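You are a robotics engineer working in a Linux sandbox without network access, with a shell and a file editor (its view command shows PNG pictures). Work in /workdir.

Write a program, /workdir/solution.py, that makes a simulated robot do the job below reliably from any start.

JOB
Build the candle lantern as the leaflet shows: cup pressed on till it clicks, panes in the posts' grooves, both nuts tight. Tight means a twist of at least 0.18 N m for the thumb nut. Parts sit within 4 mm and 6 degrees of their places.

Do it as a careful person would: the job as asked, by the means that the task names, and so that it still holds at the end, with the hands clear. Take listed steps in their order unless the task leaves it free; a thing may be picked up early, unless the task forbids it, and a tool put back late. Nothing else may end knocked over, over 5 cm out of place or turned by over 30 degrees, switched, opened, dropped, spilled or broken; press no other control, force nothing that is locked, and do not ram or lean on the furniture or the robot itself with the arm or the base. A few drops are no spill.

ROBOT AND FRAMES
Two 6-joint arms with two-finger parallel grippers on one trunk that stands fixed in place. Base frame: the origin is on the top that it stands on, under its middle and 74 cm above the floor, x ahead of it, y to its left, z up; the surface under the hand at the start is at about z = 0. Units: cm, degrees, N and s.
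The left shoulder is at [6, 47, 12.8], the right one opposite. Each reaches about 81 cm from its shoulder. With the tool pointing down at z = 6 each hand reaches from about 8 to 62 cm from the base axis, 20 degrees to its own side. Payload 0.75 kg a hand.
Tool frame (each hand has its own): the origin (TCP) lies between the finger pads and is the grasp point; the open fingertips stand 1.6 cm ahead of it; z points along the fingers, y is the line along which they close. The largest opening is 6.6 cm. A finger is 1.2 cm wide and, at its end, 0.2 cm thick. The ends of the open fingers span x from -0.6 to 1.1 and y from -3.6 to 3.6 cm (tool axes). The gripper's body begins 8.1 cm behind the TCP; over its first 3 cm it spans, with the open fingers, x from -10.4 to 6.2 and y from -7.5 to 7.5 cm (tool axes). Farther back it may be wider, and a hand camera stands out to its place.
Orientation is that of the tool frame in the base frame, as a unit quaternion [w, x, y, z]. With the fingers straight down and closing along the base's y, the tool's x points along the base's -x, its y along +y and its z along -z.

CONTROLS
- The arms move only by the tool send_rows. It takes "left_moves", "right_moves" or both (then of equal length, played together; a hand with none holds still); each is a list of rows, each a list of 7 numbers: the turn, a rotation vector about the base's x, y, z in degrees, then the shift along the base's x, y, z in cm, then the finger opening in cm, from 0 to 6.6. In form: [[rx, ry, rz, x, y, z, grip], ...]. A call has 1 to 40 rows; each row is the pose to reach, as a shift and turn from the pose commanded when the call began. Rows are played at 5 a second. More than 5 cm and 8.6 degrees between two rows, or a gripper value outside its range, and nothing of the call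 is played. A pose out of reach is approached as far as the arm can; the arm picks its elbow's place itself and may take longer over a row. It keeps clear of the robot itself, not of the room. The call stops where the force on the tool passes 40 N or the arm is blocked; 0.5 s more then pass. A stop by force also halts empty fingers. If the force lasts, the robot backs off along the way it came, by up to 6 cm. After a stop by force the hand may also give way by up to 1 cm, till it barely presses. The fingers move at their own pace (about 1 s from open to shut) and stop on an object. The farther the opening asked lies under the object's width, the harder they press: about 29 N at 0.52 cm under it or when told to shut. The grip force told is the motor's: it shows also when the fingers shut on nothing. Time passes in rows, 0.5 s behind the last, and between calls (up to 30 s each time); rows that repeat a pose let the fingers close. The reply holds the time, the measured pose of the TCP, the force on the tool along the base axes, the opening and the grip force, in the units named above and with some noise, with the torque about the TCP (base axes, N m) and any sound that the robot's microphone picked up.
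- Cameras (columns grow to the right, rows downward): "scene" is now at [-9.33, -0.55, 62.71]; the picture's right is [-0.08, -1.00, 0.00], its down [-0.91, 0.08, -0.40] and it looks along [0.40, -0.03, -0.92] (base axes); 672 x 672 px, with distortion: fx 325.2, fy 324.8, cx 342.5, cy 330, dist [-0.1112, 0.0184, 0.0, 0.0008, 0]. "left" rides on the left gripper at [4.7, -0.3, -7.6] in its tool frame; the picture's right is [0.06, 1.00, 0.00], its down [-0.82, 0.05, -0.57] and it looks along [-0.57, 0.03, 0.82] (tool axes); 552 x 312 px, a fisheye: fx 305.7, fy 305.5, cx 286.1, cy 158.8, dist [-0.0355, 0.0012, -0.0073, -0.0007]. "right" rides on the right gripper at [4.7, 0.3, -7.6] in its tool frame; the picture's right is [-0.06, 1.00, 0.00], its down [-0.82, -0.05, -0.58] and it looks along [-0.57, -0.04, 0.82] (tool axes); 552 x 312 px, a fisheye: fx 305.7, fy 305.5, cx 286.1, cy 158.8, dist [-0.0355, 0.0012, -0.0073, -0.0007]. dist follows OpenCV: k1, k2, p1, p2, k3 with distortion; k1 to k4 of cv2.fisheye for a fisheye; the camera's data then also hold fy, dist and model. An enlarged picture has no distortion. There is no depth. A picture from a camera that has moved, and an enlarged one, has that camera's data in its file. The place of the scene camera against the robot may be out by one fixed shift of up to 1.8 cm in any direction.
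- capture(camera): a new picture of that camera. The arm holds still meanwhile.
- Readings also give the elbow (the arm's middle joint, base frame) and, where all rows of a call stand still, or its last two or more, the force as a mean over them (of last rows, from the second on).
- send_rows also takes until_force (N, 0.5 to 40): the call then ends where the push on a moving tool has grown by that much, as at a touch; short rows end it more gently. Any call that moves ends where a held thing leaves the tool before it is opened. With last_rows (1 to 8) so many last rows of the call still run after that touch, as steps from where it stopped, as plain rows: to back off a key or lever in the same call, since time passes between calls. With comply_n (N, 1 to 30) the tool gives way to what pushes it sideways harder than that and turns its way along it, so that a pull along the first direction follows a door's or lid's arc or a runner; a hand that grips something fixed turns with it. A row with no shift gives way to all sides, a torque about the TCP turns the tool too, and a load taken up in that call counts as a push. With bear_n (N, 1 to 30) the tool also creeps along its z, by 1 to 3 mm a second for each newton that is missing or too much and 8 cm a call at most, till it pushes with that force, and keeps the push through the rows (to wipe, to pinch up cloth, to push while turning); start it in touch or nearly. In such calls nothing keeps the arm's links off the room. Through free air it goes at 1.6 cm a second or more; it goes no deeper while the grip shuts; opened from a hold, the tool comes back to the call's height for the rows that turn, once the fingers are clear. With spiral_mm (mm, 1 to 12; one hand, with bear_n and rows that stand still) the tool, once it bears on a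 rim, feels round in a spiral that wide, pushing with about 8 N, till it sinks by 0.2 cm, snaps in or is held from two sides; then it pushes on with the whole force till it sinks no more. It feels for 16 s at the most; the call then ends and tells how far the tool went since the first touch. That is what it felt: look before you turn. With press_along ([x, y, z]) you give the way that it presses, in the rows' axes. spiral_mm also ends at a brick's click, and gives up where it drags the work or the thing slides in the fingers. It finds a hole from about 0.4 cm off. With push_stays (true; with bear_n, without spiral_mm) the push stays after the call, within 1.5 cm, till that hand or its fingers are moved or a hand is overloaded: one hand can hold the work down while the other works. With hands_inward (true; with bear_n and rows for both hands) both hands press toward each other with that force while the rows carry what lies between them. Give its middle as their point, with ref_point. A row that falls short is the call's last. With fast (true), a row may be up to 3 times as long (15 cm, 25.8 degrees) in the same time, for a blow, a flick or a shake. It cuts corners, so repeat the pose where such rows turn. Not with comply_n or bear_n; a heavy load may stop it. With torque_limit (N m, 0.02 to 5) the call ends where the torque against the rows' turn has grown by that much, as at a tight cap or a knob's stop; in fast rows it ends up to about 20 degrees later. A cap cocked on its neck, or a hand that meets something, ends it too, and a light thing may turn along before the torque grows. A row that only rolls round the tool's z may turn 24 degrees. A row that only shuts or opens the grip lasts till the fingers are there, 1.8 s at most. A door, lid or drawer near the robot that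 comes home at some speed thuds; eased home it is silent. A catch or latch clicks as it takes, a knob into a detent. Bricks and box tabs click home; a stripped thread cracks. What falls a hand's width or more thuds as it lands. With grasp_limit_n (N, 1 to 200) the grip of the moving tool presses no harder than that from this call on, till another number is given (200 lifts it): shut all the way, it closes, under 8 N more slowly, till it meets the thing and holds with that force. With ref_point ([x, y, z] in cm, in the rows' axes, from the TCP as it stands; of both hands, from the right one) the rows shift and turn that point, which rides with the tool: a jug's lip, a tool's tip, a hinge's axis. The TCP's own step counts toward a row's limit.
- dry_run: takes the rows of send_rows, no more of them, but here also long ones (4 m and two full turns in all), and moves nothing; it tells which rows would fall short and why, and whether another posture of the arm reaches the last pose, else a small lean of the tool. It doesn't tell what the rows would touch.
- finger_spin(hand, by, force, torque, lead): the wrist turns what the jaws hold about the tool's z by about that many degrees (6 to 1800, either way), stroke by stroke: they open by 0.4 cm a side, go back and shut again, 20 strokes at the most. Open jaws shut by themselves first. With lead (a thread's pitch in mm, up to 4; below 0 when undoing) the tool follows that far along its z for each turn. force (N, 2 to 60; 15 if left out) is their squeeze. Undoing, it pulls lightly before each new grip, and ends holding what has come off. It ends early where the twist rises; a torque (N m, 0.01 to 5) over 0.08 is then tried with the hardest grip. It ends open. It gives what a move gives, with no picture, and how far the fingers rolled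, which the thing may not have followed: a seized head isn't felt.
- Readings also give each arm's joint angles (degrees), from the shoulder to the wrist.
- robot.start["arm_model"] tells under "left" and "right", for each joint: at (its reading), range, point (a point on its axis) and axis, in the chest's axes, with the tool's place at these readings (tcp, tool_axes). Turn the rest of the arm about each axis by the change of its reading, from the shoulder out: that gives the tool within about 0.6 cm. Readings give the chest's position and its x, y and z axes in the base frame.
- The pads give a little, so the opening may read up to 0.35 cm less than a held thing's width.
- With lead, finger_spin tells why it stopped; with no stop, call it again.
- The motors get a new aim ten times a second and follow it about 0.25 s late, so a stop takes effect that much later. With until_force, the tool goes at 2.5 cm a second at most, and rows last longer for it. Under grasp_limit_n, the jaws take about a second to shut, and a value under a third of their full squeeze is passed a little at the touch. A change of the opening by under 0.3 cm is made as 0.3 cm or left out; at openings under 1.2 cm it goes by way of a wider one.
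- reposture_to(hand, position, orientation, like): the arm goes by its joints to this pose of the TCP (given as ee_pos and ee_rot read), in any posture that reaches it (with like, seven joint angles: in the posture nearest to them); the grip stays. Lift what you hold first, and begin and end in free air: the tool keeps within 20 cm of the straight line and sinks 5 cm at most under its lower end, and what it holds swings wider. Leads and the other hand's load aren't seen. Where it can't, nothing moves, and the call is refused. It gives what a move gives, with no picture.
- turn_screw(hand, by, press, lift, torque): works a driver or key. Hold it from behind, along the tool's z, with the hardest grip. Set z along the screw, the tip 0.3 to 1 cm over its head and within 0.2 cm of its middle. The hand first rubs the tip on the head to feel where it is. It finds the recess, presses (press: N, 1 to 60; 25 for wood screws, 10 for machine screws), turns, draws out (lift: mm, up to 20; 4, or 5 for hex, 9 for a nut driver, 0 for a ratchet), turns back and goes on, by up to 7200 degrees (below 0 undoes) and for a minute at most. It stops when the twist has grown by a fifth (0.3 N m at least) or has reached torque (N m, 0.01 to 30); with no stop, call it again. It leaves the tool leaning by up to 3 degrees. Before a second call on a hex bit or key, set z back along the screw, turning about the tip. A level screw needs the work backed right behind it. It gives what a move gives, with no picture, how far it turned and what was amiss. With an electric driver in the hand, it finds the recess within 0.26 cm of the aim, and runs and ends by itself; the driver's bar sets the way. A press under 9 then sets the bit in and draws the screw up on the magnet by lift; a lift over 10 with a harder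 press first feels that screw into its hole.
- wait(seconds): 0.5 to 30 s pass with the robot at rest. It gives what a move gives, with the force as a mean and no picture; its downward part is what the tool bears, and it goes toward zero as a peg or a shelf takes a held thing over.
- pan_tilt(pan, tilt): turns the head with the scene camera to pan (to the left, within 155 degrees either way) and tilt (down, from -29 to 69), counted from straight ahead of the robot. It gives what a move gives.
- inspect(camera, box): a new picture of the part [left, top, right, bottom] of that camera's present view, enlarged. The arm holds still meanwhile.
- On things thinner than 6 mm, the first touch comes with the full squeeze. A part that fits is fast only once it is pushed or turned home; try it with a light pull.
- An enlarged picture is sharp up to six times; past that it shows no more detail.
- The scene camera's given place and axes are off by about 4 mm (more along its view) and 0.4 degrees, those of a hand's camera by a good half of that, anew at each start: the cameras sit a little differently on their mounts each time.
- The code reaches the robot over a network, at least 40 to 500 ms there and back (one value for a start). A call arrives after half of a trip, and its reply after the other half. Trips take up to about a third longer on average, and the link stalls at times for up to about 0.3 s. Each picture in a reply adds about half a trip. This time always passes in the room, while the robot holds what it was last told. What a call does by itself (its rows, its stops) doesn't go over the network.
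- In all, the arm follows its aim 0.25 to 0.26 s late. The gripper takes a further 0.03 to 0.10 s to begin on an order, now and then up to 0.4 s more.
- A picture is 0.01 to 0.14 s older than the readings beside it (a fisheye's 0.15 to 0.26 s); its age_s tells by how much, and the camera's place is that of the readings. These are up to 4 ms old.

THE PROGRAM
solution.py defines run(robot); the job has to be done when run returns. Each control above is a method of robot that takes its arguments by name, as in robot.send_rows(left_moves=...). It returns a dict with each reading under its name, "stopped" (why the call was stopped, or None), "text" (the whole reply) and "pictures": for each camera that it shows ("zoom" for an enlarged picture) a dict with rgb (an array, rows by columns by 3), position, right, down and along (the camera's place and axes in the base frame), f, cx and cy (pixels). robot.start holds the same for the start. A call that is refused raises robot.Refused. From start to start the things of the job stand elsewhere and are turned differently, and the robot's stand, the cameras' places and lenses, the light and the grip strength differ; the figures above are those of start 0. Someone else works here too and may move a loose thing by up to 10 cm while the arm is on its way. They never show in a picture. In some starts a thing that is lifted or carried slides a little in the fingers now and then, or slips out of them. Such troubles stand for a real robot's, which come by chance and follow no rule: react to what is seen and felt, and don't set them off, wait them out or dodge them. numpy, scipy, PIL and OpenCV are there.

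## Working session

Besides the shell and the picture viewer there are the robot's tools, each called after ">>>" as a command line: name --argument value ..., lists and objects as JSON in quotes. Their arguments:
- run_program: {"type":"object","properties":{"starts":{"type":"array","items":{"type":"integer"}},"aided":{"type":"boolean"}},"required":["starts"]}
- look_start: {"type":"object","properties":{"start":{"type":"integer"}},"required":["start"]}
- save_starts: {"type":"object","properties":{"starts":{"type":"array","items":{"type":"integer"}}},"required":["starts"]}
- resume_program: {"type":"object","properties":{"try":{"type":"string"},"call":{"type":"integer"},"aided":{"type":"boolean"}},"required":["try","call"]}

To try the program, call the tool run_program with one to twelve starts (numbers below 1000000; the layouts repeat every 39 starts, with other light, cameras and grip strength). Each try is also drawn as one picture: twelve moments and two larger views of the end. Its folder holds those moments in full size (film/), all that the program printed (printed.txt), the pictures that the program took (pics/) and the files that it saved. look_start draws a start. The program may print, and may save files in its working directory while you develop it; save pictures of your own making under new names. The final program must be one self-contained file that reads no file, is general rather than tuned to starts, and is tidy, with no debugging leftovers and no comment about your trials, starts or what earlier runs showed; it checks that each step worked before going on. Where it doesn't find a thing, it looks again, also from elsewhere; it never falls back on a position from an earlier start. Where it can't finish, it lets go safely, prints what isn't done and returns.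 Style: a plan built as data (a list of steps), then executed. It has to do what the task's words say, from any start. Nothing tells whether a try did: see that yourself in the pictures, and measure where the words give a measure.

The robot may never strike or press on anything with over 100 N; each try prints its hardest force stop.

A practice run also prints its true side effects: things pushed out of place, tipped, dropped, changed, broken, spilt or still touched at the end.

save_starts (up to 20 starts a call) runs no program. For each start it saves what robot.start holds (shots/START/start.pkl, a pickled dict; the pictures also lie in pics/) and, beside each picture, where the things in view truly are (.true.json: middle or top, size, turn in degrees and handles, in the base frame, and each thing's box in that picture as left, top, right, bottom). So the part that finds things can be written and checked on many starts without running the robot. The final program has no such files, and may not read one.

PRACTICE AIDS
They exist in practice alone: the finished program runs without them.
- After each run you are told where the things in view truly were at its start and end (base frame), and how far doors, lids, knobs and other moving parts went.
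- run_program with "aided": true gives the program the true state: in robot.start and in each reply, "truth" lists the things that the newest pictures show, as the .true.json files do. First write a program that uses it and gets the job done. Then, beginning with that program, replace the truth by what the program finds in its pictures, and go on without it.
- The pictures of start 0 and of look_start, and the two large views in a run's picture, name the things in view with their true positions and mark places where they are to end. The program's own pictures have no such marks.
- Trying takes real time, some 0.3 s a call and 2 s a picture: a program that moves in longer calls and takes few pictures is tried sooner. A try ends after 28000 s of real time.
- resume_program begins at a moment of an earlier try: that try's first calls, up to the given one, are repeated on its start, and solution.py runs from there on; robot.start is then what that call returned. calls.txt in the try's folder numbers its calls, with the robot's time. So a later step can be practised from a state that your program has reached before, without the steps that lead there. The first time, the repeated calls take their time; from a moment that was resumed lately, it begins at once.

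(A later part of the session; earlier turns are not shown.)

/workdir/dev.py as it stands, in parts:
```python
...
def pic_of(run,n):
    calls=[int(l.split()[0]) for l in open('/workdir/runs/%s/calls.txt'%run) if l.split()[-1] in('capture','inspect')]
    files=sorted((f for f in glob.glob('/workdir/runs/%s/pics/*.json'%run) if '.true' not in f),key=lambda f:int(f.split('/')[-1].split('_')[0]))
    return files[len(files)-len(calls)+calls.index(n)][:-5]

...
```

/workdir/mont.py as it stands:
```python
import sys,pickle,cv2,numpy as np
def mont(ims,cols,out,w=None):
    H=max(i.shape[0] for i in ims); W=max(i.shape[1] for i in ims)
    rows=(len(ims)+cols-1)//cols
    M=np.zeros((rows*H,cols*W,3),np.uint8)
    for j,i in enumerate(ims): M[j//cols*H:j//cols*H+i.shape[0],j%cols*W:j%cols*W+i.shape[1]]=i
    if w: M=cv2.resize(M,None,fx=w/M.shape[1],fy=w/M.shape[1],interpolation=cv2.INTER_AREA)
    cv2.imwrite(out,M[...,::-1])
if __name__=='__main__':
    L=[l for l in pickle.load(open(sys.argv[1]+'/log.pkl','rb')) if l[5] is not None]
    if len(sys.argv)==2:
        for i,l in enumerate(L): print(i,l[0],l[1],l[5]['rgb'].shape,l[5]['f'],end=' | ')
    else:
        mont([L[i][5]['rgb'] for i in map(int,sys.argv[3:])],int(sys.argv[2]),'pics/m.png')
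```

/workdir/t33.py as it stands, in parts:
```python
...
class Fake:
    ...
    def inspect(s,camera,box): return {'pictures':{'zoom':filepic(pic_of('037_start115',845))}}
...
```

```bash
cd /workdir && cat src/f_arm.py; cat tt.py; ls runs | tail -30
```

```text
# ---------------------------------------------------------------- moving the arms

class Trouble(Exception):
    """A step did not go as it should; it may be tried again."""


class Play:
    """The dead bands of an arm's joints: how far an aim must lead its joint before friction lets it go."""

    HALF = np.array([0.17, 0.8, 0.38, 0.18, 0.26, 0.15])
    SCATTER = np.array([0.06, 0.15, 0.15, 0.08, 0.13, 0.1])

    def __init__(self):
        self.bands = np.c_[np.zeros(6), self.HALF]  # middle and half width
        self.doubt = np.array([np.diag([1.0, 0.1]) * half**2 for half in self.HALF])

    def lead(self, way):
        return self.bands[:, 0] + way * self.bands[:, 1]

    def learn(self, way, short, travel):
        """Take in how far the joints, last moving that way, have stopped short."""
        growth = np.c_[self.SCATTER**2 * (0.15 + travel / 2), self.HALF**2 * travel / 2000]
        doubt = self.doubt + growth[:, None] * np.eye(2)
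        row = np.c_[np.ones(6), way]
        spread = np.einsum("jab,jb->ja", doubt, row)
        gain = np.abs(way)[:, None] * spread / (np.sum(spread * row, 1) + self.SCATTER**2)[:, None]
        self.bands = self.bands + gain * short[:, None]
        self.bands[:, 1] = self.bands[:, 1].clip(0.3 * self.HALF, 2 * self.HALF)
        self.doubt = doubt - gain[:, :, None] * spread[:, None]


class Arm:
    """One arm: where it is, what it was told, and what it holds."""

    def __init__(self, start, side):
        self.side, self.linkage, self.play = side, Linkage(start, side), Play()
        self.hand = Body(side + " hand")
        self.limbs = [Body(side + " limb", limb_shape(3.2, span)) for span in self.linkage.lengths[:2]]
        self.pedestal = Body(side + " pedestal", pedestal_shape(), flat(*self.linkage.shoulder[:2]))
        self.note(start)
        self.mount = inv(self.linkage.told(self.joints)) @ camera_pose(start["pictures"][side])
        self.camera = Body(side + " camera", None, self.mount, self.hand)
        self.aim, self.way = self.joints, np.zeros(6)
        self.opening, self.held = WIDE, None
        self.failed = []  # poses of the tool at which a grip has not come about

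    def note(self, reply):
        self.width, self.squeeze = reply[self.side + "_grip_width"], reply[self.side + "_grip_force"]
        self.force = np.array(reply[self.side + "_ft_force"])
        self.moment = np.array(reply[self.side + "_moment"])
        self.hand.shape = hand_shape(round(self.width, 1))
        self.stand(self.linkage.read(reply, self.side))

    def stand(self, joints):
        self.joints = joints
        self.hand.pose = self.linkage.real(joints)
        for limb, frame in zip(self.limbs, self.linkage.limb_poses(joints)):
            limb.pose = frame

    def aims(self, path):
        """Aims that lead the joints along a path: they go to the middle of the joints' play, then ahead of the joints."""
        at, aims = self.joints, []
        self.way = np.zeros(6)
        for joints in (at, *path):
            self.way, at = (self.way + (joints - at) / 0.06).clip(-1, 1), joints
            aims.append(joints + self.play.lead(self.way))
        return aims

    def rows(self, aims, openings=None):
        origin = self.linkage.told(self.aim)
        return [[*np.roll(offset(self.linkage.told(aim), origin), 3).tolist(), opening]
                for aim, opening in zip(aims, openings or [self.opening] * len(aims))]

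    def line(self, goal, start=None):
        """Joint angles along the straight way to goal, or None where a part of it is out of reach."""
        start = self.hand.pose if start is None else start
        step = offset(goal, start)
        count = int(max(length(step[:3]) / 1.5, length(step[3:]) / 5)) + 1
        path = [self.linkage.solve(moved(start, step * k / count), self.linkage.STRETCH + 0.5)
                for k in range(1, count + 1)]
        return None if any(joints is None for joints in path) else path


def spread(paths, stride):
    """Paths that are played together ({arm: postures}) in steps of stride cm at most, without their starts."""
    dense = {arm: [] for arm in paths}
    for legs in zip(*map(pairwise, paths.values())):
        count = max(arm.linkage.rows_for(*leg, stride) for arm, leg in zip(paths, legs))
        for arm, leg in zip(paths, legs):
            dense[arm] += list(np.linspace(*leg, count + 1)[1:])
    return dense


class Rig:
    """The robot's controls, with both arms kept track of."""

    def __init__(self, robot):
        self.robot = robot
        self.left, self.right = self.arms = [Arm(robot.start, side) for side in ("left", "right")]
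        self.heard = ""

    def bodies(self):
        return [body for arm in self.arms for body in (arm.hand, *arm.limbs)]

    def note(self, reply):
        for arm in self.arms:
            arm.note(reply)
        self.heard += "".join(line for line in reply["text"].splitlines() if line.startswith("heard"))
        return reply

    def send(self, aims, openings=None, **options):
        """Give the arms their aims ({arm: joint angles}), one a row."""
        moves = {arm.side + "_moves": arm.rows(path, openings) for arm, path in aims.items()}
        reply = self.note(self.robot.send_rows(**moves, **options))
        for arm, path in aims.items():
            arm.aim = path[-1]
            if reply["stopped"] or "out of reach" in reply["text"]:
                arm.aim, arm.way = arm.joints, np.zeros(6)
        return reply["stopped"]

    def drive(self, paths, stride=3.0, **options):
        """Lead arms together along their paths, at about stride cm a row; gives why they stopped, if they did."""
        paths = spread({arm: [arm.joints, *path] for arm, path in paths.items()}, stride)
        total = max(map(len, paths.values()))
        for first in range(0, total, 28):
            legs = {arm: [arm.joints, *path[first:first + 28]] for arm, path in paths.items()}
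            aims = spread({arm: [arm.aim, *arm.aims(leg[1:])] for arm, leg in legs.items()}, 4.1)
            rest = 2 * (first + 28 >= total)
            stopped = self.send({arm: path + path[-1:] * rest for arm, path in aims.items()}, **options)
            if stopped:
                return stopped
            for arm, leg in legs.items():
                arm.play.learn(arm.way, leg[-1] - arm.joints, length(leg[-1] - leg[0]))
        return None

    def travel(self, paths, stride=3.0):
        if self.drive(paths, stride):
            raise Trouble("a move was cut short")

    def grip(self, arms, opening, **options):
        for arm in arms:
            arm.opening = opening
        self.drive({arm: [arm.joints] for arm in arms}, **options)

    def ease(self, arm):
        """Take the aims to the middle of the joints' play, so that the arm neither pushes nor drifts when shaken."""
        self.drive({arm: [arm.joints]})

    def roll(self, arm, moves, **options):
        """Roll the tool and work the fingers, and leave the other joints be; moves are (turn, opening), one a row."""
        turns, openings = zip(*moves)
        arm.opening = openings[-1]
        return self.send({arm: [arm.aim + turn * np.eye(6)[5] for turn in np.cumsum(turns)]}, openings, **options)

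    def push(self, arm, joints, force):
        """From a posture in touch with something, push straight down on it with about a force."""
        lead = arm.linkage.give(joints, -force * Z)
        aim = joints + arm.play.lead((lead * Linkage.STIFFNESS).clip(-1, 1)) + lead
        return self.send({arm: spread({arm: [arm.aim, aim]}, 0.5)[arm] + [aim] * 3})

    def bear(self, arm, goal, force, stride):
        """Lead the tool straight to goal while it pushes with about a force."""
        path = arm.line(goal)
        if path is None:
            raise Trouble(f"the {arm.side} hand does not reach")
        self.lean(arm, path, force, stride)

    def lean(self, arm, path, force, stride):
        """Lead an arm through postures while its tool pushes with about a force."""
        aims = [aim + arm.linkage.give(joints, force) for aim, joints in zip(arm.aims(path)[1:], path)]
        aims = spread({arm: [arm.aim, *aims]}, stride)[arm] + aims[-1:] * 2
        if any(self.send({arm: aims[first:first + 40]}) for first in range(0, len(aims), 40)):
            raise Trouble("a push was cut short")

    def rub(self, arm, goal, radius, force):
        """Lead the tool twice round a small circle about goal, while it bears down with about a force."""
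        circle = ring(radius, 0, sides=12)
        path = [arm.linkage.solve(shifted(goal, shift), 60) for shift in (*circle, *circle[::-1], 0 * Z)]
        if any(joints is None for joints in path):
            raise Trouble(f"the {arm.side} hand does not reach")
        self.lean(arm, path, -force * Z, 1.0)

    def slide(self, arm, goal, stride=1.5):
        """Take the tool straight to goal."""
        path = arm.line(goal)
        if path is None:
            raise Trouble(f"the {arm.side} hand does not reach")
        self.travel({arm: path}, stride)

    def nudge(self, arm, goal, point, shift):
        """Shift a point of the tool, and take back a part of the tool's turn from goal."""
        at = arm.hand.pose @ pose(point)
        turn = offset(goal, at)[3:]
        roll = (turn @ at[:3, 2]) * at[:3, 2]
        turn = turn * (length(turn - roll) > 0.5) + roll * (length(turn - roll) <= 0.5) * (length(roll) > 0.12)
        self.slide(arm, moved(at, np.r_[shift, 0.6 * turn]) @ pose(-np.asarray(point)))

    def settle(self, arm, goal, point=(0, 0, 0), within=0.08, tries=6):
        """Correct until a point of the tool is where it belongs at goal."""
        for _ in range(tries):
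            miss = apply(goal, point) - apply(arm.hand.pose, point)
            if length(miss * [1, 1, 0.4]) < within:
                break
            self.nudge(arm, goal, point, miss)

    def creep(self, arm, goal, point=(0, 0, 0), step=0.3, push=7.0, way=-Z):
        """Go along way to goal in small steps, or till the resistance has grown by push; gives the way left."""
        free, bands, stalls = [], arm.play.bands, 0
        while True:
            before = apply(arm.hand.pose, point)
            miss = apply(goal, point) - before
            left = miss @ way
            if stalls > push / 3 or (stalls and free and -arm.force @ way > np.median(free) + push):
                arm.play.bands = bands
                return left
            if left < 0.1:
                return left
            ahead = np.clip(left, 0.15, step)
            self.nudge(arm, goal, point, (stalls == 0) * 0.8 * (miss - left * way) + ahead * way)
            if (apply(arm.hand.pose, point) - before) @ way > 0.45 * ahead:
                free.append(-arm.force @ way)
                bands, stalls = arm.play.bands, 0
            else:
                stalls += 1
import sys,json
run,names,a,b=sys.argv[1],sys.argv[2].split(','),int(sys.argv[3]),int(sys.argv[4]); last=None
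for l in open('runs/%s/truth.txt'%run):
    n,t=json.loads(l)
    if a<=n<=b:
        s=[(x[0][-6:],x[1],x[2],x[3]) for x in t if any(k in x[0] for k in names)]
        if s!=last and s: print(n,s); last=s
061_start103
061_start109
061_start113
061_start123
061_start127
061_start132
062_start101
062_start102
062_start103
062_start105
062_start106
062_start107
062_start108
062_start109
062_start113
062_start123
062_start127
062_start132
063_start140
063_start141
063_start142
063_start143
063_start144
063_start145
063_start146
063_start147
063_start148
063_start149
063_start150
063_start151
```

```bash
cd /workdir/runs/063_start142 && awk -F'[][ ]' '$2>=770 && $2<=850' log.txt | cut -c1-260; sed -n '1,5p' raw.txt >/dev/null; awk '$1>=806 && $1<=835' raw.txt | cut -c1-200; cd /workdir; python3 tt.py 063_start142 hood,strap 700 900 | cut -c1-250
```

```text
[775 1422s] look r OK nut 0.86/70 base 0.81/176 frame 0.83/303 hood 0.81/328 | hand [-0.02 -0.02  0.01 -0.08  0.02 -0.06] | nut [-0.    0.04 -0.03 -0.09  0.03 -0.01] | base [ 0.   -0.   -0.    0.    0.   -0.02] 1.4s
[776 1426s] screw nut 2 0.55 80
[782 1450s] look r OK nut 0.71/109 base 0.77/152 frame 0.87/303 hood 0.80/138 | hand [-0.    0.01 -0.01 -0.05 -0.1  -0.06] | nut [-0.03 -0.    0.05  0.28  0.15  0.04] | base [-0.06  0.05 -0.    0.    0.   -0.49] 1.4s
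[782 1450s] screw nut 2 0.47 80
[789 1477s] look r OK nut 0.74/107 base 0.79/153 frame 0.86/309 hood 0.78/132 | hand [-0.02  0.01  0.   -0.02  0.   -0.03] | nut [ 0.   -0.01  0.02 -0.26 -0.04 -0.01] | base [-0.01 -0.   -0.    0.   -0.   -0.1 ] 1.3s
[789 1477s] screw nut 2 0.36 80
[798 1507s] look r OK nut 0.72/107 base 0.75/164 frame 0.85/305 hood 0.78/127 | hand [ 0.01  0.01  0.01 -0.01 -0.02 -0.03] | nut [-0.01  0.    0.01 -0.36  0.17 -0.04] | base [-0.02  0.02 -0.    0.   -0.   -0.16] 1.4s
[798 1507s] screw nut 2 0.24 80
[804 1532s] look r OK nut 0.71/107 base 0.78/164 frame 0.87/302 hood 0.76/126 | hand [-0.01  0.   -0.01 -0.02 -0.01 -0.  ] | nut [-0.   -0.01  0.01  0.02  0.08 -0.  ] | base [-0.01 -0.01  0.   -0.   -0.   -0.01] 1.2s
[804 1532s] screw nut 2 0.12 80
[810 1545s] look r OK nut 0.73/101 base 0.75/164 frame 0.87/302 hood 0.76/124 | hand [ 0.   -0.    0.01 -0.01 -0.02 -0.  ] | nut [-0.01 -0.   -0.   -0.02  0.14 -0.03] | base [ 0.01 -0.02 -0.   -0.    0.    0.12] 1.4s
[810 1545s] screw nut 2 0.08 80
[810 1545s] ===== tighten the nuts  cpu 127 rss 221 20:48
[818 1560s]    twist 0.23 80 [0.04 0.09 0.07 0.08] w 2.42
[824 1571s]    twist 0.28 60 [0.05 0.03 0.36] w 2.34
[832 1586s] look r OK nut 0.80/109 base 0.80/142 frame 0.86/354 hood 0.06/245 | hand [ 0.02 -0.01 -0.04 -0.   -0.01  0.02] | nut [-0.03 -0.    0.01 -0.18 -0.18 -0.03] | base [ 0.21  0.27  0.   -0.   -0.    0.47] 1.3s
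[840 1603s]    twist 0.23 80 [0.05 0.03 0.03 0.04] w 2.34
[850 1620s]    twist 0.28 80 [0.05 0.08 0.1  0.06] w 2.39
806 1537.0 send_rows 4 r [9.39, -11.96, 19.15] 3.38 0.0 [0.7, 3.9, 2.1] [0.03, -0.06, 0.01] 3.4 1798836491
807 1540.8 send_rows 13 r [9.4, -12.07, 19.11] 3.41 0.0 [-0.5, -1.4, -2.4] [0.27, -0.13, -0.03] 3.4 1798836500
808 1544.8 send_rows 13 r [9.37, -12.08, 19.12] 3.43 0.1 [-0.3, 0.9, -1.4] [0.18, -0.12, 0.01] 3.4 1798836511
811 1548.6 send_rows 4 r [9.49, -12.05, 19.13] 3.43 0.1 [-1.9, -8.3, -3.6] [0.23, -0.05, 0.0] 3.4 1798836518
812 1550.3 send_rows 4 r [9.49, -12.05, 19.12] 3.43 0.0 [-1.4, -6.9, -2.3] [-0.13, -0.02, 0.01] 3.4 1798836519
813 1551.9 send_rows 4 r [9.51, -11.87, 19.2] 3.43 0.0 [-1.5, -7.4, -2.3] [0.3, -0.08, 0.05] 3.4 1798836523
814 1553.5 send_rows 4 r [9.54, -11.82, 19.34] 3.43 0.1 [-0.8, -0.2, 0.7] [-0.01, -0.08, 0.0] 3.4 1798836530
815 1555.3 send_rows 4 r [9.58, -11.83, 19.33] 2.42 33.2 [0.5, 3.1, 1.5] [-0.12, 0.16, 0.04] 0.0 1798836539
816 1556.9 send_rows 4 r [9.57, -11.83, 19.31] 2.42 33.3 [0.7, 1.4, 2.8] [-0.17, -0.07, 0.09] 0.0 1798836549
817 1558.5 send_rows 4 r [9.56, -11.83, 19.3] 2.42 33.6 [1.5, 3.2, 2.0] [-0.14, 0.28, 0.07] 0.0 1798836558
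818 1560.0 send_rows 4 r [9.55, -11.84, 19.29] 2.42 33.0 [-0.3, -1.3, 0.2] [0.25, 0.22, 0.08] 0.0 1798836565
819 1562.4 send_rows 7 r [9.49, -11.85, 19.31] 3.41 0.1 [-0.2, 0.3, -1.1] [0.15, -0.1, 0.0] 3.4 1798836570
820 1564.0 send_rows 4 r [9.45, -11.93, 19.23] 3.41 0.1 [1.6, 9.3, 2.6] [-0.25, -0.06, 0.03] 3.4 1798836571
821 1565.6 send_rows 4 r [9.45, -11.96, 19.22] 3.41 0.0 [-0.5, -1.5, -1.3] [0.19, -0.1, -0.05] 3.4 1798836572
822 1567.6 send_rows 4 r [9.5, -11.96, 19.22] 2.34 33.5 [0.5, 4.7, 1.1] [-0.28, -0.01, 0.05] 0.0 1798836580
823 1569.2 send_rows 4 r [9.46, -11.94, 19.21] 2.34 32.9 [1.2, 2.3, 1.1] [-0.17, 0.03, 0.03] 0.0 1798836587
824 1570.8 send_rows 4 r [9.42, -11.94, 19.21] 2.34 33.0 [0.6, 1.0, 1.2] [0.03, 0.03, 0.36] 0.0 1798836593
825 1573.2 send_rows 7 r [9.47, -11.97, 19.23] 3.35 0.1 [-0.3, -3.9, -2.9] [0.24, -0.13, -0.03] 3.4 1798836597
826 1574.8 send_rows 4 r [9.47, -11.98, 19.25] 4.34 0.0 [-0.5, 0.0, -1.7] [0.24, -0.09, 0.03] 4.35 1798836598
827 1576.9 send_rows 7 r [9.51, -11.91, 21.29] 4.34 0.0 [0.5, 1.4, -4.5] [0.23, -0.09, 0.0] 4.35 1798836599
828 1579.1 send_rows 7 r [9.52, -11.92, 23.26] 4.34 0.0 [0.6, 2.2, -5.0] [0.27, -0.12, -0.05] 4.35 1798836601
829 1581.3 send_rows 7 r [9.53, -11.85, 25.14] 4.34 0.0 [-2.0, -4.3, -4.0] [0.01, -0.1, -0.01] 4.35 1798836602
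830 1585.8 send_rows 18 r [21.48, -0.12, 21.49] 3.35 0.1 [4.9, 14.7, 3.2] [-0.16, 0.14, 0.01] 3.4 1798836605
833 1589.7 send_rows 5 r [22.06, 0.23, 19.14] 3.35 0.2 [6.2, 17.1, 4.4] [-0.27, 0.0, -0.02] 3.4 1798836610
834 1593.0 send_rows 12 r [21.97, 0.53, 19.56] 3.35 0.0 [-2.0, -3.3, 0.2] [-0.27, 0.0, 0.0] 3.4 1798836612
835 1594.5 send_rows 4 r [22.07, 0.35, 19.12] 3.35 0.1 [6.5, 16.7, 5.0] [-0.23, 0.16, -0.04] 3.4 1798836613
700 [('r hood', [16.0, -5.9, 18.8], -135.0, 0), ('handle', [16.0, -6.0, 20.6], -134.0, 0)]
735 [('r hood', [16.0, -6.0, 18.8], -135.0, 0), ('handle', [16.0, -6.0, 20.6], -134.0, 0)]
759 [('r hood', [16.0, -5.9, 18.8], -135.0, 0), ('handle', [16.0, -6.0, 20.6], -134.0, 0)]
767 [('r hood', [16.0, -6.0, 18.8], -135.0, 0), ('handle', [16.0, -6.0, 20.6], -134.0, 0)]
781 [('r hood', [16.0, -5.9, 18.8], -136.0, 0), ('handle', [16.0, -6.0, 20.6], -135.0, 0)]
797 [('r hood', [16.0, -5.9, 18.8], -136.0, 0), ('handle', [15.9, -6.0, 20.6], -135.0, 0)]
803 [('r hood', [15.9, -5.9, 18.8], -136.0, 0), ('handle', [15.9, -6.0, 20.6], -135.0, 0)]
809 [('r hood', [16.0, -5.9, 18.8], -136.0, 0), ('handle', [15.9, -6.0, 20.6], -135.0, 0)]
831 [('r hood', [15.9, -4.2, 19.6], -157.0, 0), ('handle', [16.2, -5.7, 20.6], -135.0, 0)]
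869 [('r hood', [15.9, -4.1, 19.6], -157.0, 0), ('handle', [16.3, -5.6, 20.6], -135.0, 0)]
889 [('r hood', [16.0, -4.1, 19.6], -157.0, 0), ('handle', [16.3, -5.6, 20.6], -135.0, 0)]
```

```bash
cd /workdir/runs/063_start142 && ls; ls film; sed -n '822,832p' calls.txt | cut -c1-300; cat printed.txt; grep -n "EXTRA\|STOPPED" log.txt | tail -20 | cut -c1-250; cd /workdir; python3 -c "
from dev import *
import inspect
print(inspect.getsource(pic_of)); print(inspect.getsource(mont))"
```

```text
calls.txt
film
film.png
log.txt
ov
pics
printed.txt
raw.txt
solution.py
state_0.pkl
state_123.pkl
state_18.pkl
state_182.pkl
state_217.pkl
state_250.pkl
state_284.pkl
state_364.pkl
state_416.pkl
state_43.pkl
state_473.pkl
state_5.pkl
state_527.pkl
state_588.pkl
state_617.pkl
state_651.pkl
state_687.pkl
state_719.pkl
state_768.pkl
state_810.pkl
state_89.pkl
state_922.pkl
truth.txt
00_0s.png
01_46s.png
02_109s.png
03_176s.png
04_282s.png
05_435s.png
06_713s.png
07_880s.png
08_1080s.png
09_1329s.png
10_1638s.png
11_1825s.png
822 1567.6 s send_rows
823 1569.2 s send_rows
824 1570.8 s send_rows
825 1573.2 s send_rows
826 1574.8 s send_rows
827 1576.9 s send_rows
828 1579.1 s send_rows
829 1581.3 s send_rows
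830 1585.8 s send_rows
831 1586.0 s capture
832 1586.4 s inspect
press the cup on: the cup is not where it was
put the top frame on: a move was cut short
check the lantern: the pane 4 does not sit right
check the lantern: the pane 4 does not sit right
finished False
102:[84 162s] EXTRA ['heard: snap'] ["left joints allow a turn about the tool's z of", 'heard']
238:[537 961s] STOPPED stopped in row 7 (left hand): the held thing left the tool; the commanded pose is now the measured one
239:[537 961s] EXTRA ['stopped in row 7 (left hand): the held thing left the tool; the commanded pose is now the measured one'] ["left joints allow a turn about the tool's z of", 'stopped in row 7 (left hand)']
def pic_of(run,n):
    calls=[int(l.split()[0]) for l in open('/workdir/runs/%s/calls.txt'%run) if l.split()[-1] in('capture','inspect')]
    files=sorted((f for f in glob.glob('/workdir/runs/%s/pics/*.json'%run) if '.true' not in f),key=lambda f:int(f.split('/')[-1].split('_')[0]))
    return files[len(files)-len(calls)+calls.index(n)][:-5]

def mont(ims,cols,out,w=None):
    H=max(i.shape[0] for i in ims); W=max(i.shape[1] for i in ims)
    rows=(len(ims)+cols-1)//cols
    M=np.zeros((rows*H,cols*W,3),np.uint8)
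    for j,i in enumerate(ims): M[j//cols*H:j//cols*H+i.shape[0],j%cols*W:j%cols*W+i.shape[1]]=i
    if w: M=cv2.resize(M,None,fx=w/M.shape[1],fy=w/M.shape[1],interpolation=cv2.INTER_AREA)
    cv2.imwrite(out,M[...,::-1])
```

```bash
cd /workdir && python3 -c "
from dev import *
ims=[cv2.imread(pic_of('063_start142',n)+'.png')[...,::-1] for n in (809,810,831,832)]
print([i.shape for i in ims])
mont(ims,2,'o.jpg',1300)"; awk -F'[][ ]' '$2>=520 && $2<=690' runs/063_start142/log.txt | grep -v "look . OK" | cut -c1-200
```

```text
[(312, 552, 3), (672, 672, 3), (312, 552, 3), (672, 672, 3)]
[523 931s] seated 0.07603104096886393 [-0.01  0.17  0.08  0.45  0.06 -0.19]
[527 935s] DONE pane 2 [-0.09  0.05  0.11  0.4   0.56 -0.32]
[527 935s] ===== put the top frame on  cpu 83 rss 221 20:32
[527 935s] WAY top frame left 1.0
[537 961s] STOPPED stopped in row 7 (left hand): the held thing left the tool; the commanded pose is now the measured one
[537 961s] EXTRA ['stopped in row 7 (left hand): the held thing left the tool; the commanded pose is now the measured one'] ["left joints allow a turn about the tool's z of", 'stopped in row 7 (left h
[537 961s] PRINT put the top frame on: a move was cut short
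[541 969s] still base 0.64 1.0 [-0.01  0.01]
[541 969s] still post rack 0.86 1.0 [-0.02  0.  ]
[541 969s] still pane rack 0.92 1.0 [-0.01 -0.05]
[541 969s] still hood 0.89 1.0 [0.01 0.  ]
[541 969s] still strap 0.87 1.0 [-0.07  0.04]
[541 969s] still nut 0.94 1.0 [0.01 0.01]
[541 969s] still nut 0.94 1.0 [0.   0.02]
[541 969s] frame 0 0.93 0.95 [ 6.65 20.82] -43.0
[541 969s] WAY top frame left 1.0
[553 993s] INHAND frame sunk -0.12 [ 0.05  0.01 -0.03  0.15 -0.07  0.02] 0.74
[567 1014s] entry 3.8000000000000007 0.06259597985754439 [-0.06  0.12  3.41 -0.35  0.24 -0.11]
[580 1038s] entry 1.5 -0.06308436945799656 [-0.01  0.05  0.99  0.09  0.27 -0.09]
[584 1045s] seated 0.4679199710457308 [ 0.04 -0.    0.47 -0.09  0.3  -0.08]
[588 1048s] DONE top frame [ 0.04 -0.07 -0.09 -0.39 -0.07 -0.06]
[588 1048s] ===== put the hood in  cpu 90 rss 221 20:35
[588 1048s] WAY hood right 1.3
[601 1080s] INHAND hood sunk -0.12 [ 0.03 -0.03 -0.06  0.12 -0.13  0.05] 0.84
[609 1092s] entry 0.8 0.08005532757503886 [-0.06 -0.01  0.43 -0.48 -0.13  0.29]
[613 1098s] seated -0.005301971138602091 [ 0.    0.07 -0.01  0.18 -0.2  -0.14]
[617 1103s] DONE hood [-0.04  0.04  0.01  0.   -0.11 -0.13]
[617 1103s] ===== put the strap on  cpu 95 rss 221 20:36
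[617 1103s] WAY strap right 1.1
[630 1129s] INHAND strap sunk -0.15 [-0.08  0.04 -0.12 -0.62  1.07  0.6 ] 0.67
[640 1144s] entry 2.1999999999999993 0.011956709135276355 [-0.04 -0.02  1.76 -0.06 -0.04 -0.1 ]
[647 1155s] seated 0.06263779947897918 [ 0.11  0.1   0.06  0.48 -0.19 -0.13]
[651 1159s] DONE strap [-0.06 -0.12  0.06  0.71  0.76  0.49]
[651 1159s] ===== set nut 1 on its rod  cpu 100 rss 221 20:37
[651 1159s] WAY nut 1 right 1.8
[664 1184s] INHAND nut sunk -0.02 [ 0.01 -0.01 -0.01 -0.08  0.99  0.05] 0.8
[674 1199s] entry 1.9199999999999993 0.028578424085779375 [ 0.04 -0.05  1.5  -0.21  0.02  0.13]
[683 1213s] seated 0.535391117415022 [ 0.09 -0.02  0.54  0.49 -0.26  0.03]
[687 1217s] DONE nut 1 [ 0.04  0.    0.58  0.05  0.05 -0.02]
[687 1217s] ===== set nut 2 on its rod  cpu 105 rss 221 20:39
[687 1217s] WAY nut 2 right 2.1
```

View /workdir/o.jpg

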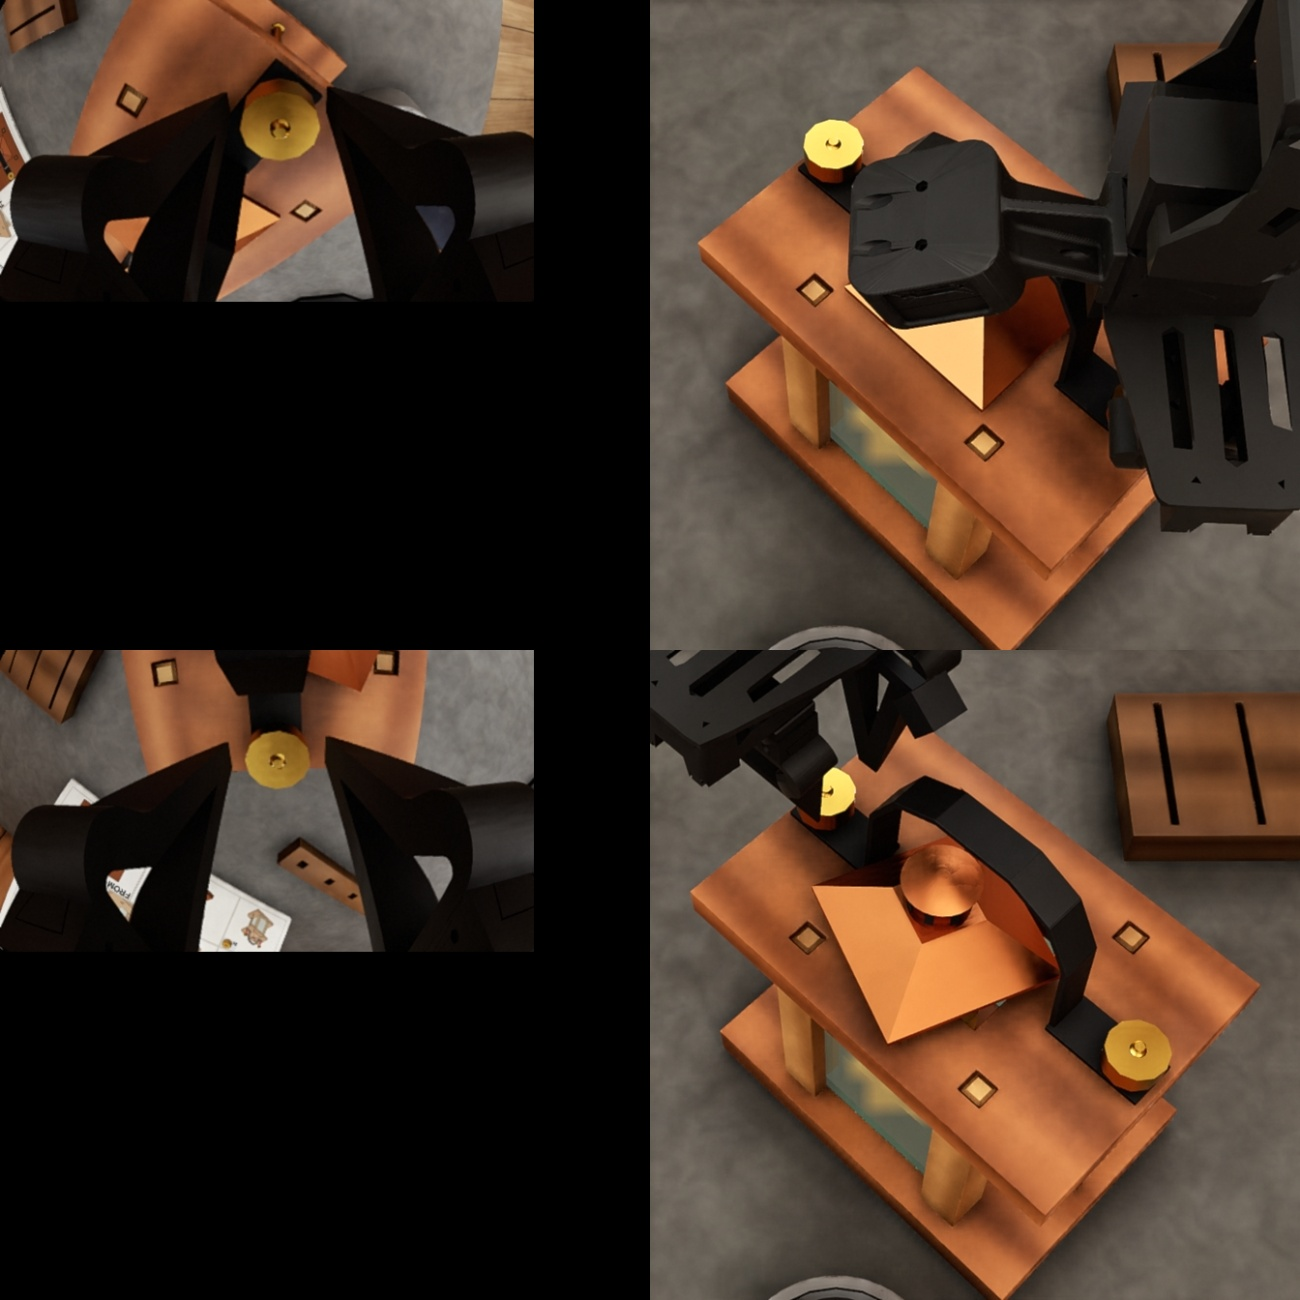

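```bash
cd /workdir && cat src/g_plan.py; sed -n 60,149p src/e_kin.py
```

```text
# ---------------------------------------------------------------- free space

def box_around(shape, frame):
    middle, half = shape.bounds
    return np.r_[apply(frame, middle), np.abs(frame[:3, :3]) @ half]


class Space:
    """Where one arm may go among the things as they stand, with a load that may slide down by sag."""

    def __init__(self, arm, things, opening=None, sag=0.0):
        self.arm, self.linkage = arm, arm.linkage
        riding = [thing for thing in things if thing is arm.held]
        self.load = [(thing.shape, thing.local @ pose(-drop * Z)) for thing in riding for drop in {0.0, sag}]
        self.hand = arm.hand.shape if opening is None else hand_shape(round(opening, 1))
        self.fixed = [(thing.shape, thing.pose) for thing in things if thing not in (*riding, arm.hand, *arm.limbs)]
        self.boxes = np.array([box_around(*item) for item in self.fixed])
        self.own = np.array([thing is arm.pedestal for thing in things if thing not in (*riding, arm.hand, *arm.limbs)])

    def distance(self, shape, frame, skip=False):
        box = box_around(shape, frame)
        near = np.all(np.abs(self.boxes[:, :3] - box[:3]) < self.boxes[:, 3:] + box[3:] + FAR, 1) & ~np.array(skip)
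        return min([FAR] + [gap(shape, frame, *self.fixed[k]) for k in np.flatnonzero(near)])

    def clearance(self, joints, table=True):
        """How near the arm and its load come to anything, up to FAR."""
        if joints is None:
            return -FAR
        tool = self.linkage.real(joints)
        moving = [(self.hand, tool), *[(shape, tool @ local) for shape, local in self.load]]
        result = min(self.distance(shape, frame) for shape, frame in moving)
        for limb, frame in zip(self.arm.limbs, self.linkage.limb_poses(joints)):
            result = min(result, self.distance(limb.shape, frame, self.own) - 0.5)
        if table:
            result = min(result, *[apply(frame, shape.cloud)[:, 2].min() for shape, frame in moving])
        return result

    def open_between(self, start, end, margin):
        count = self.linkage.rows_for(start, end, 1.6)
        shares = np.arange(1, count + 1) / (count + 1)
        order = np.argsort(np.arange(count) * 0.618 % 1)
        return all(self.clearance(start + (end - start) * share) >= margin for share in shares[order])

    def column(self, joints, way):
        """A posture and those beyond it along a way, as far as the arm can go without coming nearer to things."""
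        nodes, tool, room = [joints], self.linkage.real(joints), self.clearance(joints)
        least = min(room, 1.0) - (1.0 if room < 0 and way is Z else 0.15)
        for rise in (1.5, 3, 5, 7.5, 10, 13, 16, 20) if way is Z else (1.5, 3, 5):
            above = self.linkage.solve(shifted(tool, rise * way))
            if (tool[2, 3] + rise * way[2] > 38 or self.clearance(above) < least or abs(above[5] - joints[5]) > 45
                    or not self.open_between(nodes[-1], above, least)):
                break
            nodes.append(above)
        return nodes

    def way_out(self, joints):
        """Postures that lead into the open: straight up or, where the arm cannot rise, aslant."""
        upward = self.column(joints, Z)
        if self.clearance(upward[-1]) > 0.6 or self.clearance(joints) < -0.2:
            return upward
        ways = [unit(rot(heading * Z) @ X + slope * Z) for slope in (1, 0.1) for heading in range(0, 360, 30)]
        return max([upward, *(self.column(joints, way) for way in ways)], key=lambda nodes: self.clearance(nodes[-1]))

    def span(self, path):
        places = [np.r_[self.linkage.told(joints)[:3, 3], joints[3:] / 8] for joints in path]
        return length(np.diff(places, axis=0)).sum()

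    def stopover(self, start, target, random):
        """A posture near start, rather toward target, with the fingers pointing much the same way; or None."""
        joints = start + (target - start) * random.choice([0, random.random()])
        step = random.normal((0, -4, 0, 0, 0, 0), (10, 10, 14, 0, 7, 20)) * random.choice([0.4, 1.0])
        joints = joints + step - step[1:3].sum() * np.eye(6)[4]
        tools = [self.linkage.told(posture) for posture in (joints, start, target)]
        places, leans = np.abs([tool[:3, 3] for tool in tools]), [180 - lean_of(tool) for tool in tools]
        if (self.linkage.allowed(joints) and self.linkage.joints_told(tools[0], self.linkage.STRETCH) is not None
                and np.all(places[0] < np.max([*places[1:], (50, 48, 38)], 0)) and leans[0] < max(20, *leans[1:])):
            return joints
        return None

    def route(self, goal):
        """Postures that lead from where the arm is to the goal posture, as clear of everything as may be."""
        random, ends = np.random.default_rng(0), (self.arm.joints, goal)
        columns = [self.way_out(joints) for joints in ends]
        for margin, tries in ((2.3, 120), (1.7, 250), (1.1, 500), (0.5, 700)):
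            trees = [[column[:k + 1] for k, joints in enumerate(column) if self.clearance(joints) > margin]
                     for column in columns]
            pairs = sorted(product(*trees), key=lambda pair: self.span(pair[0] + pair[1][::-1]))
            for attempt in range(tries if pairs else 0):
                for there, back in pairs:
                    if self.open_between(there[-1], back[-1], margin):
                        return self.straighten(there + back[::-1], margin)
                side, pairs = attempt % 2, []
                branch = trees[side][random.integers(len(trees[side]))]
                joints = self.stopover(branch[-1], ends[1 - side], random)
                if self.clearance(joints) > margin and self.open_between(branch[-1], joints, margin):
                    trees[side].append(branch + [joints])
                    nearest = sorted(trees[1 - side], key=lambda other: length((other[-1] - joints)[:3]))[:3]
                    pairs = [(trees[side][-1], other)[::1 - 2 * side] for other in nearest]
        raise Trouble(f"the {self.arm.side} arm has no free way")

    def straighten(self, path, margin):
        """Leave out the postures that a path can do without, and its start."""
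        roomy, kept = [self.clearance(joints) > margin for joints in path], [0]
        while kept[-1] < len(path) - 1:
            at = kept[-1]
            kept.append(next(k for k in range(len(path) - 1, at, -1) if k == at + 1 or (
                roomy[at] and roomy[k] and self.open_between(path[at], path[k], margin))))
        return [path[k] for k in kept[1:]]

    def jacobian(self, joints):
        tool, points, axes = self.chain(joints)
        return np.vstack([np.radians(np.cross(axes, tool[:3, 3] - points)).T, axes.T])

    def give(self, joints, force):
        """How far the aims must lead the joints for the tool to push with a force."""
        return force @ np.degrees(self.jacobian(joints)[:3]) / 100 / self.STIFFNESS

    def real(self, joints, errors=None):
        """Where the tool really is at these joint angles."""
        errors = self.errors if errors is None else errors
        load = np.degrees(self.jacobian(joints)[2]) / 50
        tool = self.told(joints + errors[:6] + load * np.r_[0, errors[6:10], 0])
        stand = pose(self.shoulder)
        return moved(moved(stand, errors[10:16]) @ inv(stand) @ tool @ moved(np.eye(4), errors[16:22]), errors[22:])

    def sensitivity(self, joints):
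        now = self.real(joints)
        return np.array([offset(self.real(joints, self.errors + 0.01 * step), now) for step in np.eye(28)]).T * 100

    def expect(self, joints):
        """Get ready for a look from these joint angles; gives the covariance of the tool's pose."""
        travel = 99.0 if self.last_look is None else length(joints - self.last_look)
        keep = np.r_[np.ones(22), np.full(6, 0.9 * np.exp(-travel / 15))]
        self.errors *= keep
        self.doubt = self.doubt * np.outer(keep, keep) + np.diag(np.r_[np.zeros(22), self.DRIFT**2] * (1 - keep**2))
        self.last_look = joints
        rows = self.sensitivity(joints)
        return rows @ self.doubt @ rows.T

    def learn(self, joints, seen, doubt):
        """Take in the tool's pose, and its covariance, as a look has corrected them."""
        rows = self.sensitivity(joints)
        before = rows @ self.doubt @ rows.T
        gain = self.doubt @ rows.T @ np.linalg.inv(before)
        self.doubt = self.doubt - gain @ (before - doubt) @ gain.T
        for _ in range(2):
            self.errors = self.errors + gain @ offset(seen, self.real(joints))

    def joints_told(self, goal, stretch=None):
        """Joint angles at which the robot reports this pose, or None where it is out of reach."""
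        wrist = goal[:3, 3] - goal[:3, 2] * self.lengths[2] - self.shoulder
        span, (upper, fore, _) = length(wrist), self.lengths
        if not 8 < span < (stretch or upper + fore):
            return None
        waist = np.degrees(np.arctan2(wrist[1], wrist[0]))
        slope = np.degrees(np.arctan2(length(wrist[:2]), wrist[2]))
        first = slope - np.degrees(np.arccos((upper**2 + span**2 - fore**2) / (2 * upper * span))) - self.bend
        second = slope + np.degrees(np.arccos((fore**2 + span**2 - upper**2) / (2 * fore * span)))
        rest = (rot(waist * Z) @ rot(second * Y)).T @ goal[:3, :3]
        wrist_angles = np.degrees([np.arctan2(rest[1, 2], rest[0, 2]), np.arccos(np.clip(rest[2, 2], -1, 1)),
                                   np.arctan2(rest[2, 1], -rest[2, 0])])
        return np.r_[waist, first, second - first, wrist_angles]

    def allowed(self, joints, spare=4.0):
        return (joints is not None and np.all(joints > self.limits[:, 0] + spare)
                and np.all(joints < self.limits[:, 1] - spare) and abs(joints[3]) < 110 and joints[4] > 12)

    def solve(self, goal, stretch=STRETCH):
        """Joint angles that really put the tool at goal, or None."""
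        joints = self.joints_told(goal)
        for _ in range(3):
            if joints is None:
                return None
            told = goal @ inv(self.real(joints)) @ self.told(joints)
            joints = self.joints_told(told)
        if joints is None or self.joints_told(told, stretch) is None:
            return None
        return joints if self.allowed(joints) else None

    def stretch(self, points):
        """How far the wrist is from the shoulder when the fingers point straight down at points near the middle."""
        key = self.errors.tobytes()
        if key != self.middle[0]:
            joints = np.array([-75 * np.sign(self.shoulder[1]), 45, 30, 0, 105, 0])
            real = self.real(joints)
            self.middle = key, self.chain(joints)[1][3] - real[:3, 3] + (real[:3, 2] + Z) * self.lengths[2]
        return length(points + self.middle[1] - self.shoulder)

    def sharpen(self, joints, reported):
        """Joint angles near the given ones that agree with a reported pose."""
        scale = np.r_[[1 / 0.007] * 3, [1 / 0.04] * 3]
        rows = np.vstack([self.jacobian(joints) * scale[:, None], np.eye(6) / 0.1])
        gaps = np.r_[offset(reported, self.told(joints)) * scale, np.zeros(6)]
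        return joints + np.linalg.lstsq(rows, gaps, rcond=None)[0]

    def read(self, reply, side):
        joints = np.array(reply[side + "_joint angles"])[self.used] * self.signs
        return self.sharpen(joints, quaternion_pose(reply[side + "_ee_pos"], reply[side + "_ee_rot"]))
```

```bash
cd /workdir && cat src/b_shape.py | sed -n 1,160p
```

```text
# ---------------------------------------------------------------- shapes

def oblong(half_x, half_y, z, x=0.0, y=0.0):
    return np.array([[x + a * half_x, y + b * half_y, z] for a, b in ((-1, -1), (1, -1), (1, 1), (-1, 1))])


def ring(radius, z, x=0.0, y=0.0, sides=20):
    angles = np.arange(sides) * 2 * np.pi / sides
    return np.c_[x + radius * np.cos(angles), y + radius * np.sin(angles), np.full(sides, z)]


class Shape:
    """A thing's outline: edges that pictures show, and convex solids that hide what is behind them."""

    def __init__(self):
        self.edges = np.zeros((0, 14))  # two ends, the two faces' normals, outline only, weight
        self.solids = []                # planes (normal, distance) of each solid
        self.corners = []
        self.clear = False              # glass hides nothing

    def line(self, start, end, normal, other=None, outline=False, weight=1.0):
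        other = normal if other is None else other
        self.edges = np.vstack([self.edges, np.r_[start, end, normal, other, outline, weight]])
        return self

    def loop(self, points, normal=Z, weight=1.0):
        for start, end in zip(points, np.roll(points, -1, 0)):
            self.line(start, end, normal, weight=weight)
        return self

    def block(self, low, high, weights=(1.0, 1.0, 1.0), solid=True):
        """A solid between two polygons; weights are for its lower rim, its sides and its upper rim."""
        count = len(low)
        middle = np.r_[low, high].mean(0)
        after = np.roll(np.arange(count), -1)
        normals = unit(np.vstack([np.cross(low[after] - low, high - low),
                                  np.cross(low[1] - low[0], low[2] - low[1]),
                                  np.cross(high[1] - high[0], high[2] - high[1])]))
        anchors = np.vstack([low, low[:1], high[:1]])
        normals *= np.sign(np.sum(normals * (anchors - middle), 1))[:, None]
        for i, j in enumerate(after):
            if weights[0]:
                self.line(low[i], low[j], normals[i], normals[-2], weight=weights[0])
            if weights[1]:
                self.line(low[j], high[j], normals[i], normals[j], count > 8, weights[1])
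            if weights[2]:
                self.line(high[i], high[j], normals[i], normals[-1], weight=weights[2])
        if solid:
            self.solids.append(np.c_[normals, np.sum(normals * anchors, 1)])
            self.corners.append(np.r_[low, high])
        return self

    def box(self, half_x, half_y, bottom, top, x=0.0, y=0.0, **options):
        return self.block(oblong(half_x, half_y, bottom, x, y), oblong(half_x, half_y, top, x, y), **options)

    def round(self, radius, bottom, top, x=0.0, y=0.0, sides=20, **options):
        return self.block(ring(radius, bottom, x, y, sides), ring(radius, top, x, y, sides), **options)

    def hides(self, points, eye, margin=-0.03):
        """Which of the points a solid, other than the eye's own housing, hides (all in the shape's own frame)."""
        hidden = np.zeros(len(points), bool)
        for planes in () if self.clear else self.solids:
            at_point = points @ planes[:, :3].T - planes[:, 3] - margin
            at_eye = planes[:, :3] @ eye - planes[:, 3] - margin
            if at_eye.max() < 0.5:
                continue
            slope = at_eye - at_point
            crossing = -at_point / np.where(np.abs(slope) < 1e-9, 1e-9, slope)
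            enters = np.where(slope < 0, crossing, 0).max(1).clip(0)
            leaves = np.where(slope >= 0, crossing, 1).min(1).clip(None, 1)
            hidden |= enters < leaves
        return hidden

    @cached_property
    def cloud(self):
        """Points along the edges of its solids."""
        points = []
        for corners in self.corners:
            low, high = np.split(corners, 2)
            for start, end in zip(np.r_[low, high, low], np.r_[np.roll(low, 1, 0), np.roll(high, 1, 0), high]):
                points.append(np.linspace(start, end, int(length(end - start) / 0.9) + 1, endpoint=False))
        return np.vstack(points)

    @cached_property
    def bounds(self):
        """The middle and the half sides of the box around it."""
        low, high = self.cloud.min(0), self.cloud.max(0)
        return (low + high) / 2, (high - low) / 2

    @cached_property
    def block_around(self):
        (x, y, z), half = self.bounds
        return Shape().box(half[0], half[1], z - half[2], z + half[2], x, y, weights=(0, 0, 0))

    @cached_property
    def planes(self):
        return np.vstack(self.solids), np.cumsum([0] + [len(solid) for solid in self.solids[:-1]])

    def distances(self, points):
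        planes, starts = self.planes
        return np.maximum.reduceat(points @ planes[:, :3].T - planes[:, 3], starts, 1).min(1)

    def distance(self, points):
        """How near the nearest of the points (in its own frame) comes, up to FAR."""
        middle, half = self.bounds
        points = points[np.all(np.abs(points - middle) < half + FAR, 1)]
        return min(FAR, self.distances(points).min()) if len(points) else FAR

    @cached_property
    def filling(self):
        """Points spread through its solids."""
        middle, half = self.bounds
        points = middle + half * np.random.default_rng(0).uniform(-1, 1, (6000, 3))
        return points[self.distances(points) < 0][:64]


FAR = 3.0


def gap(shape, frame, other, other_frame):
    """The distance between two shapes, up to FAR; below zero where they overlap."""
    between = inv(other_frame) @ frame
    (middle, half), (other_middle, other_half) = shape.bounds, other.bounds
    if np.any(np.abs(apply(between, middle) - other_middle) > other_half + np.abs(between[:3, :3]) @ half + FAR):
        return FAR
    return min(other.distance(apply(between, shape.cloud)), shape.distance(apply(inv(between), other.cloud)))


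class Body:
    """Something with a pose: free in the room, or riding on a parent (a hand, the lantern's base)."""

    def __init__(self, name, shape=None, local=np.eye(4), parent=None):
        self.name, self.shape, self.local, self.parent = name, shape, local.copy(), parent

    @property
    def pose(self):
        return self.local if self.parent is None else self.parent.pose @ self.local

    @pose.setter
    def pose(self, value):
        self.local = value.copy() if self.parent is None else inv(self.parent.pose) @ value

    @property
    def place(self):
        return self.pose[:3, 3]

    def attach(self, parent):
        now = self.pose
        self.parent = parent
        self.pose = now

    def rides_on(self, other):
        return self is other or (self.parent is not None and self.parent.rides_on(other))
```

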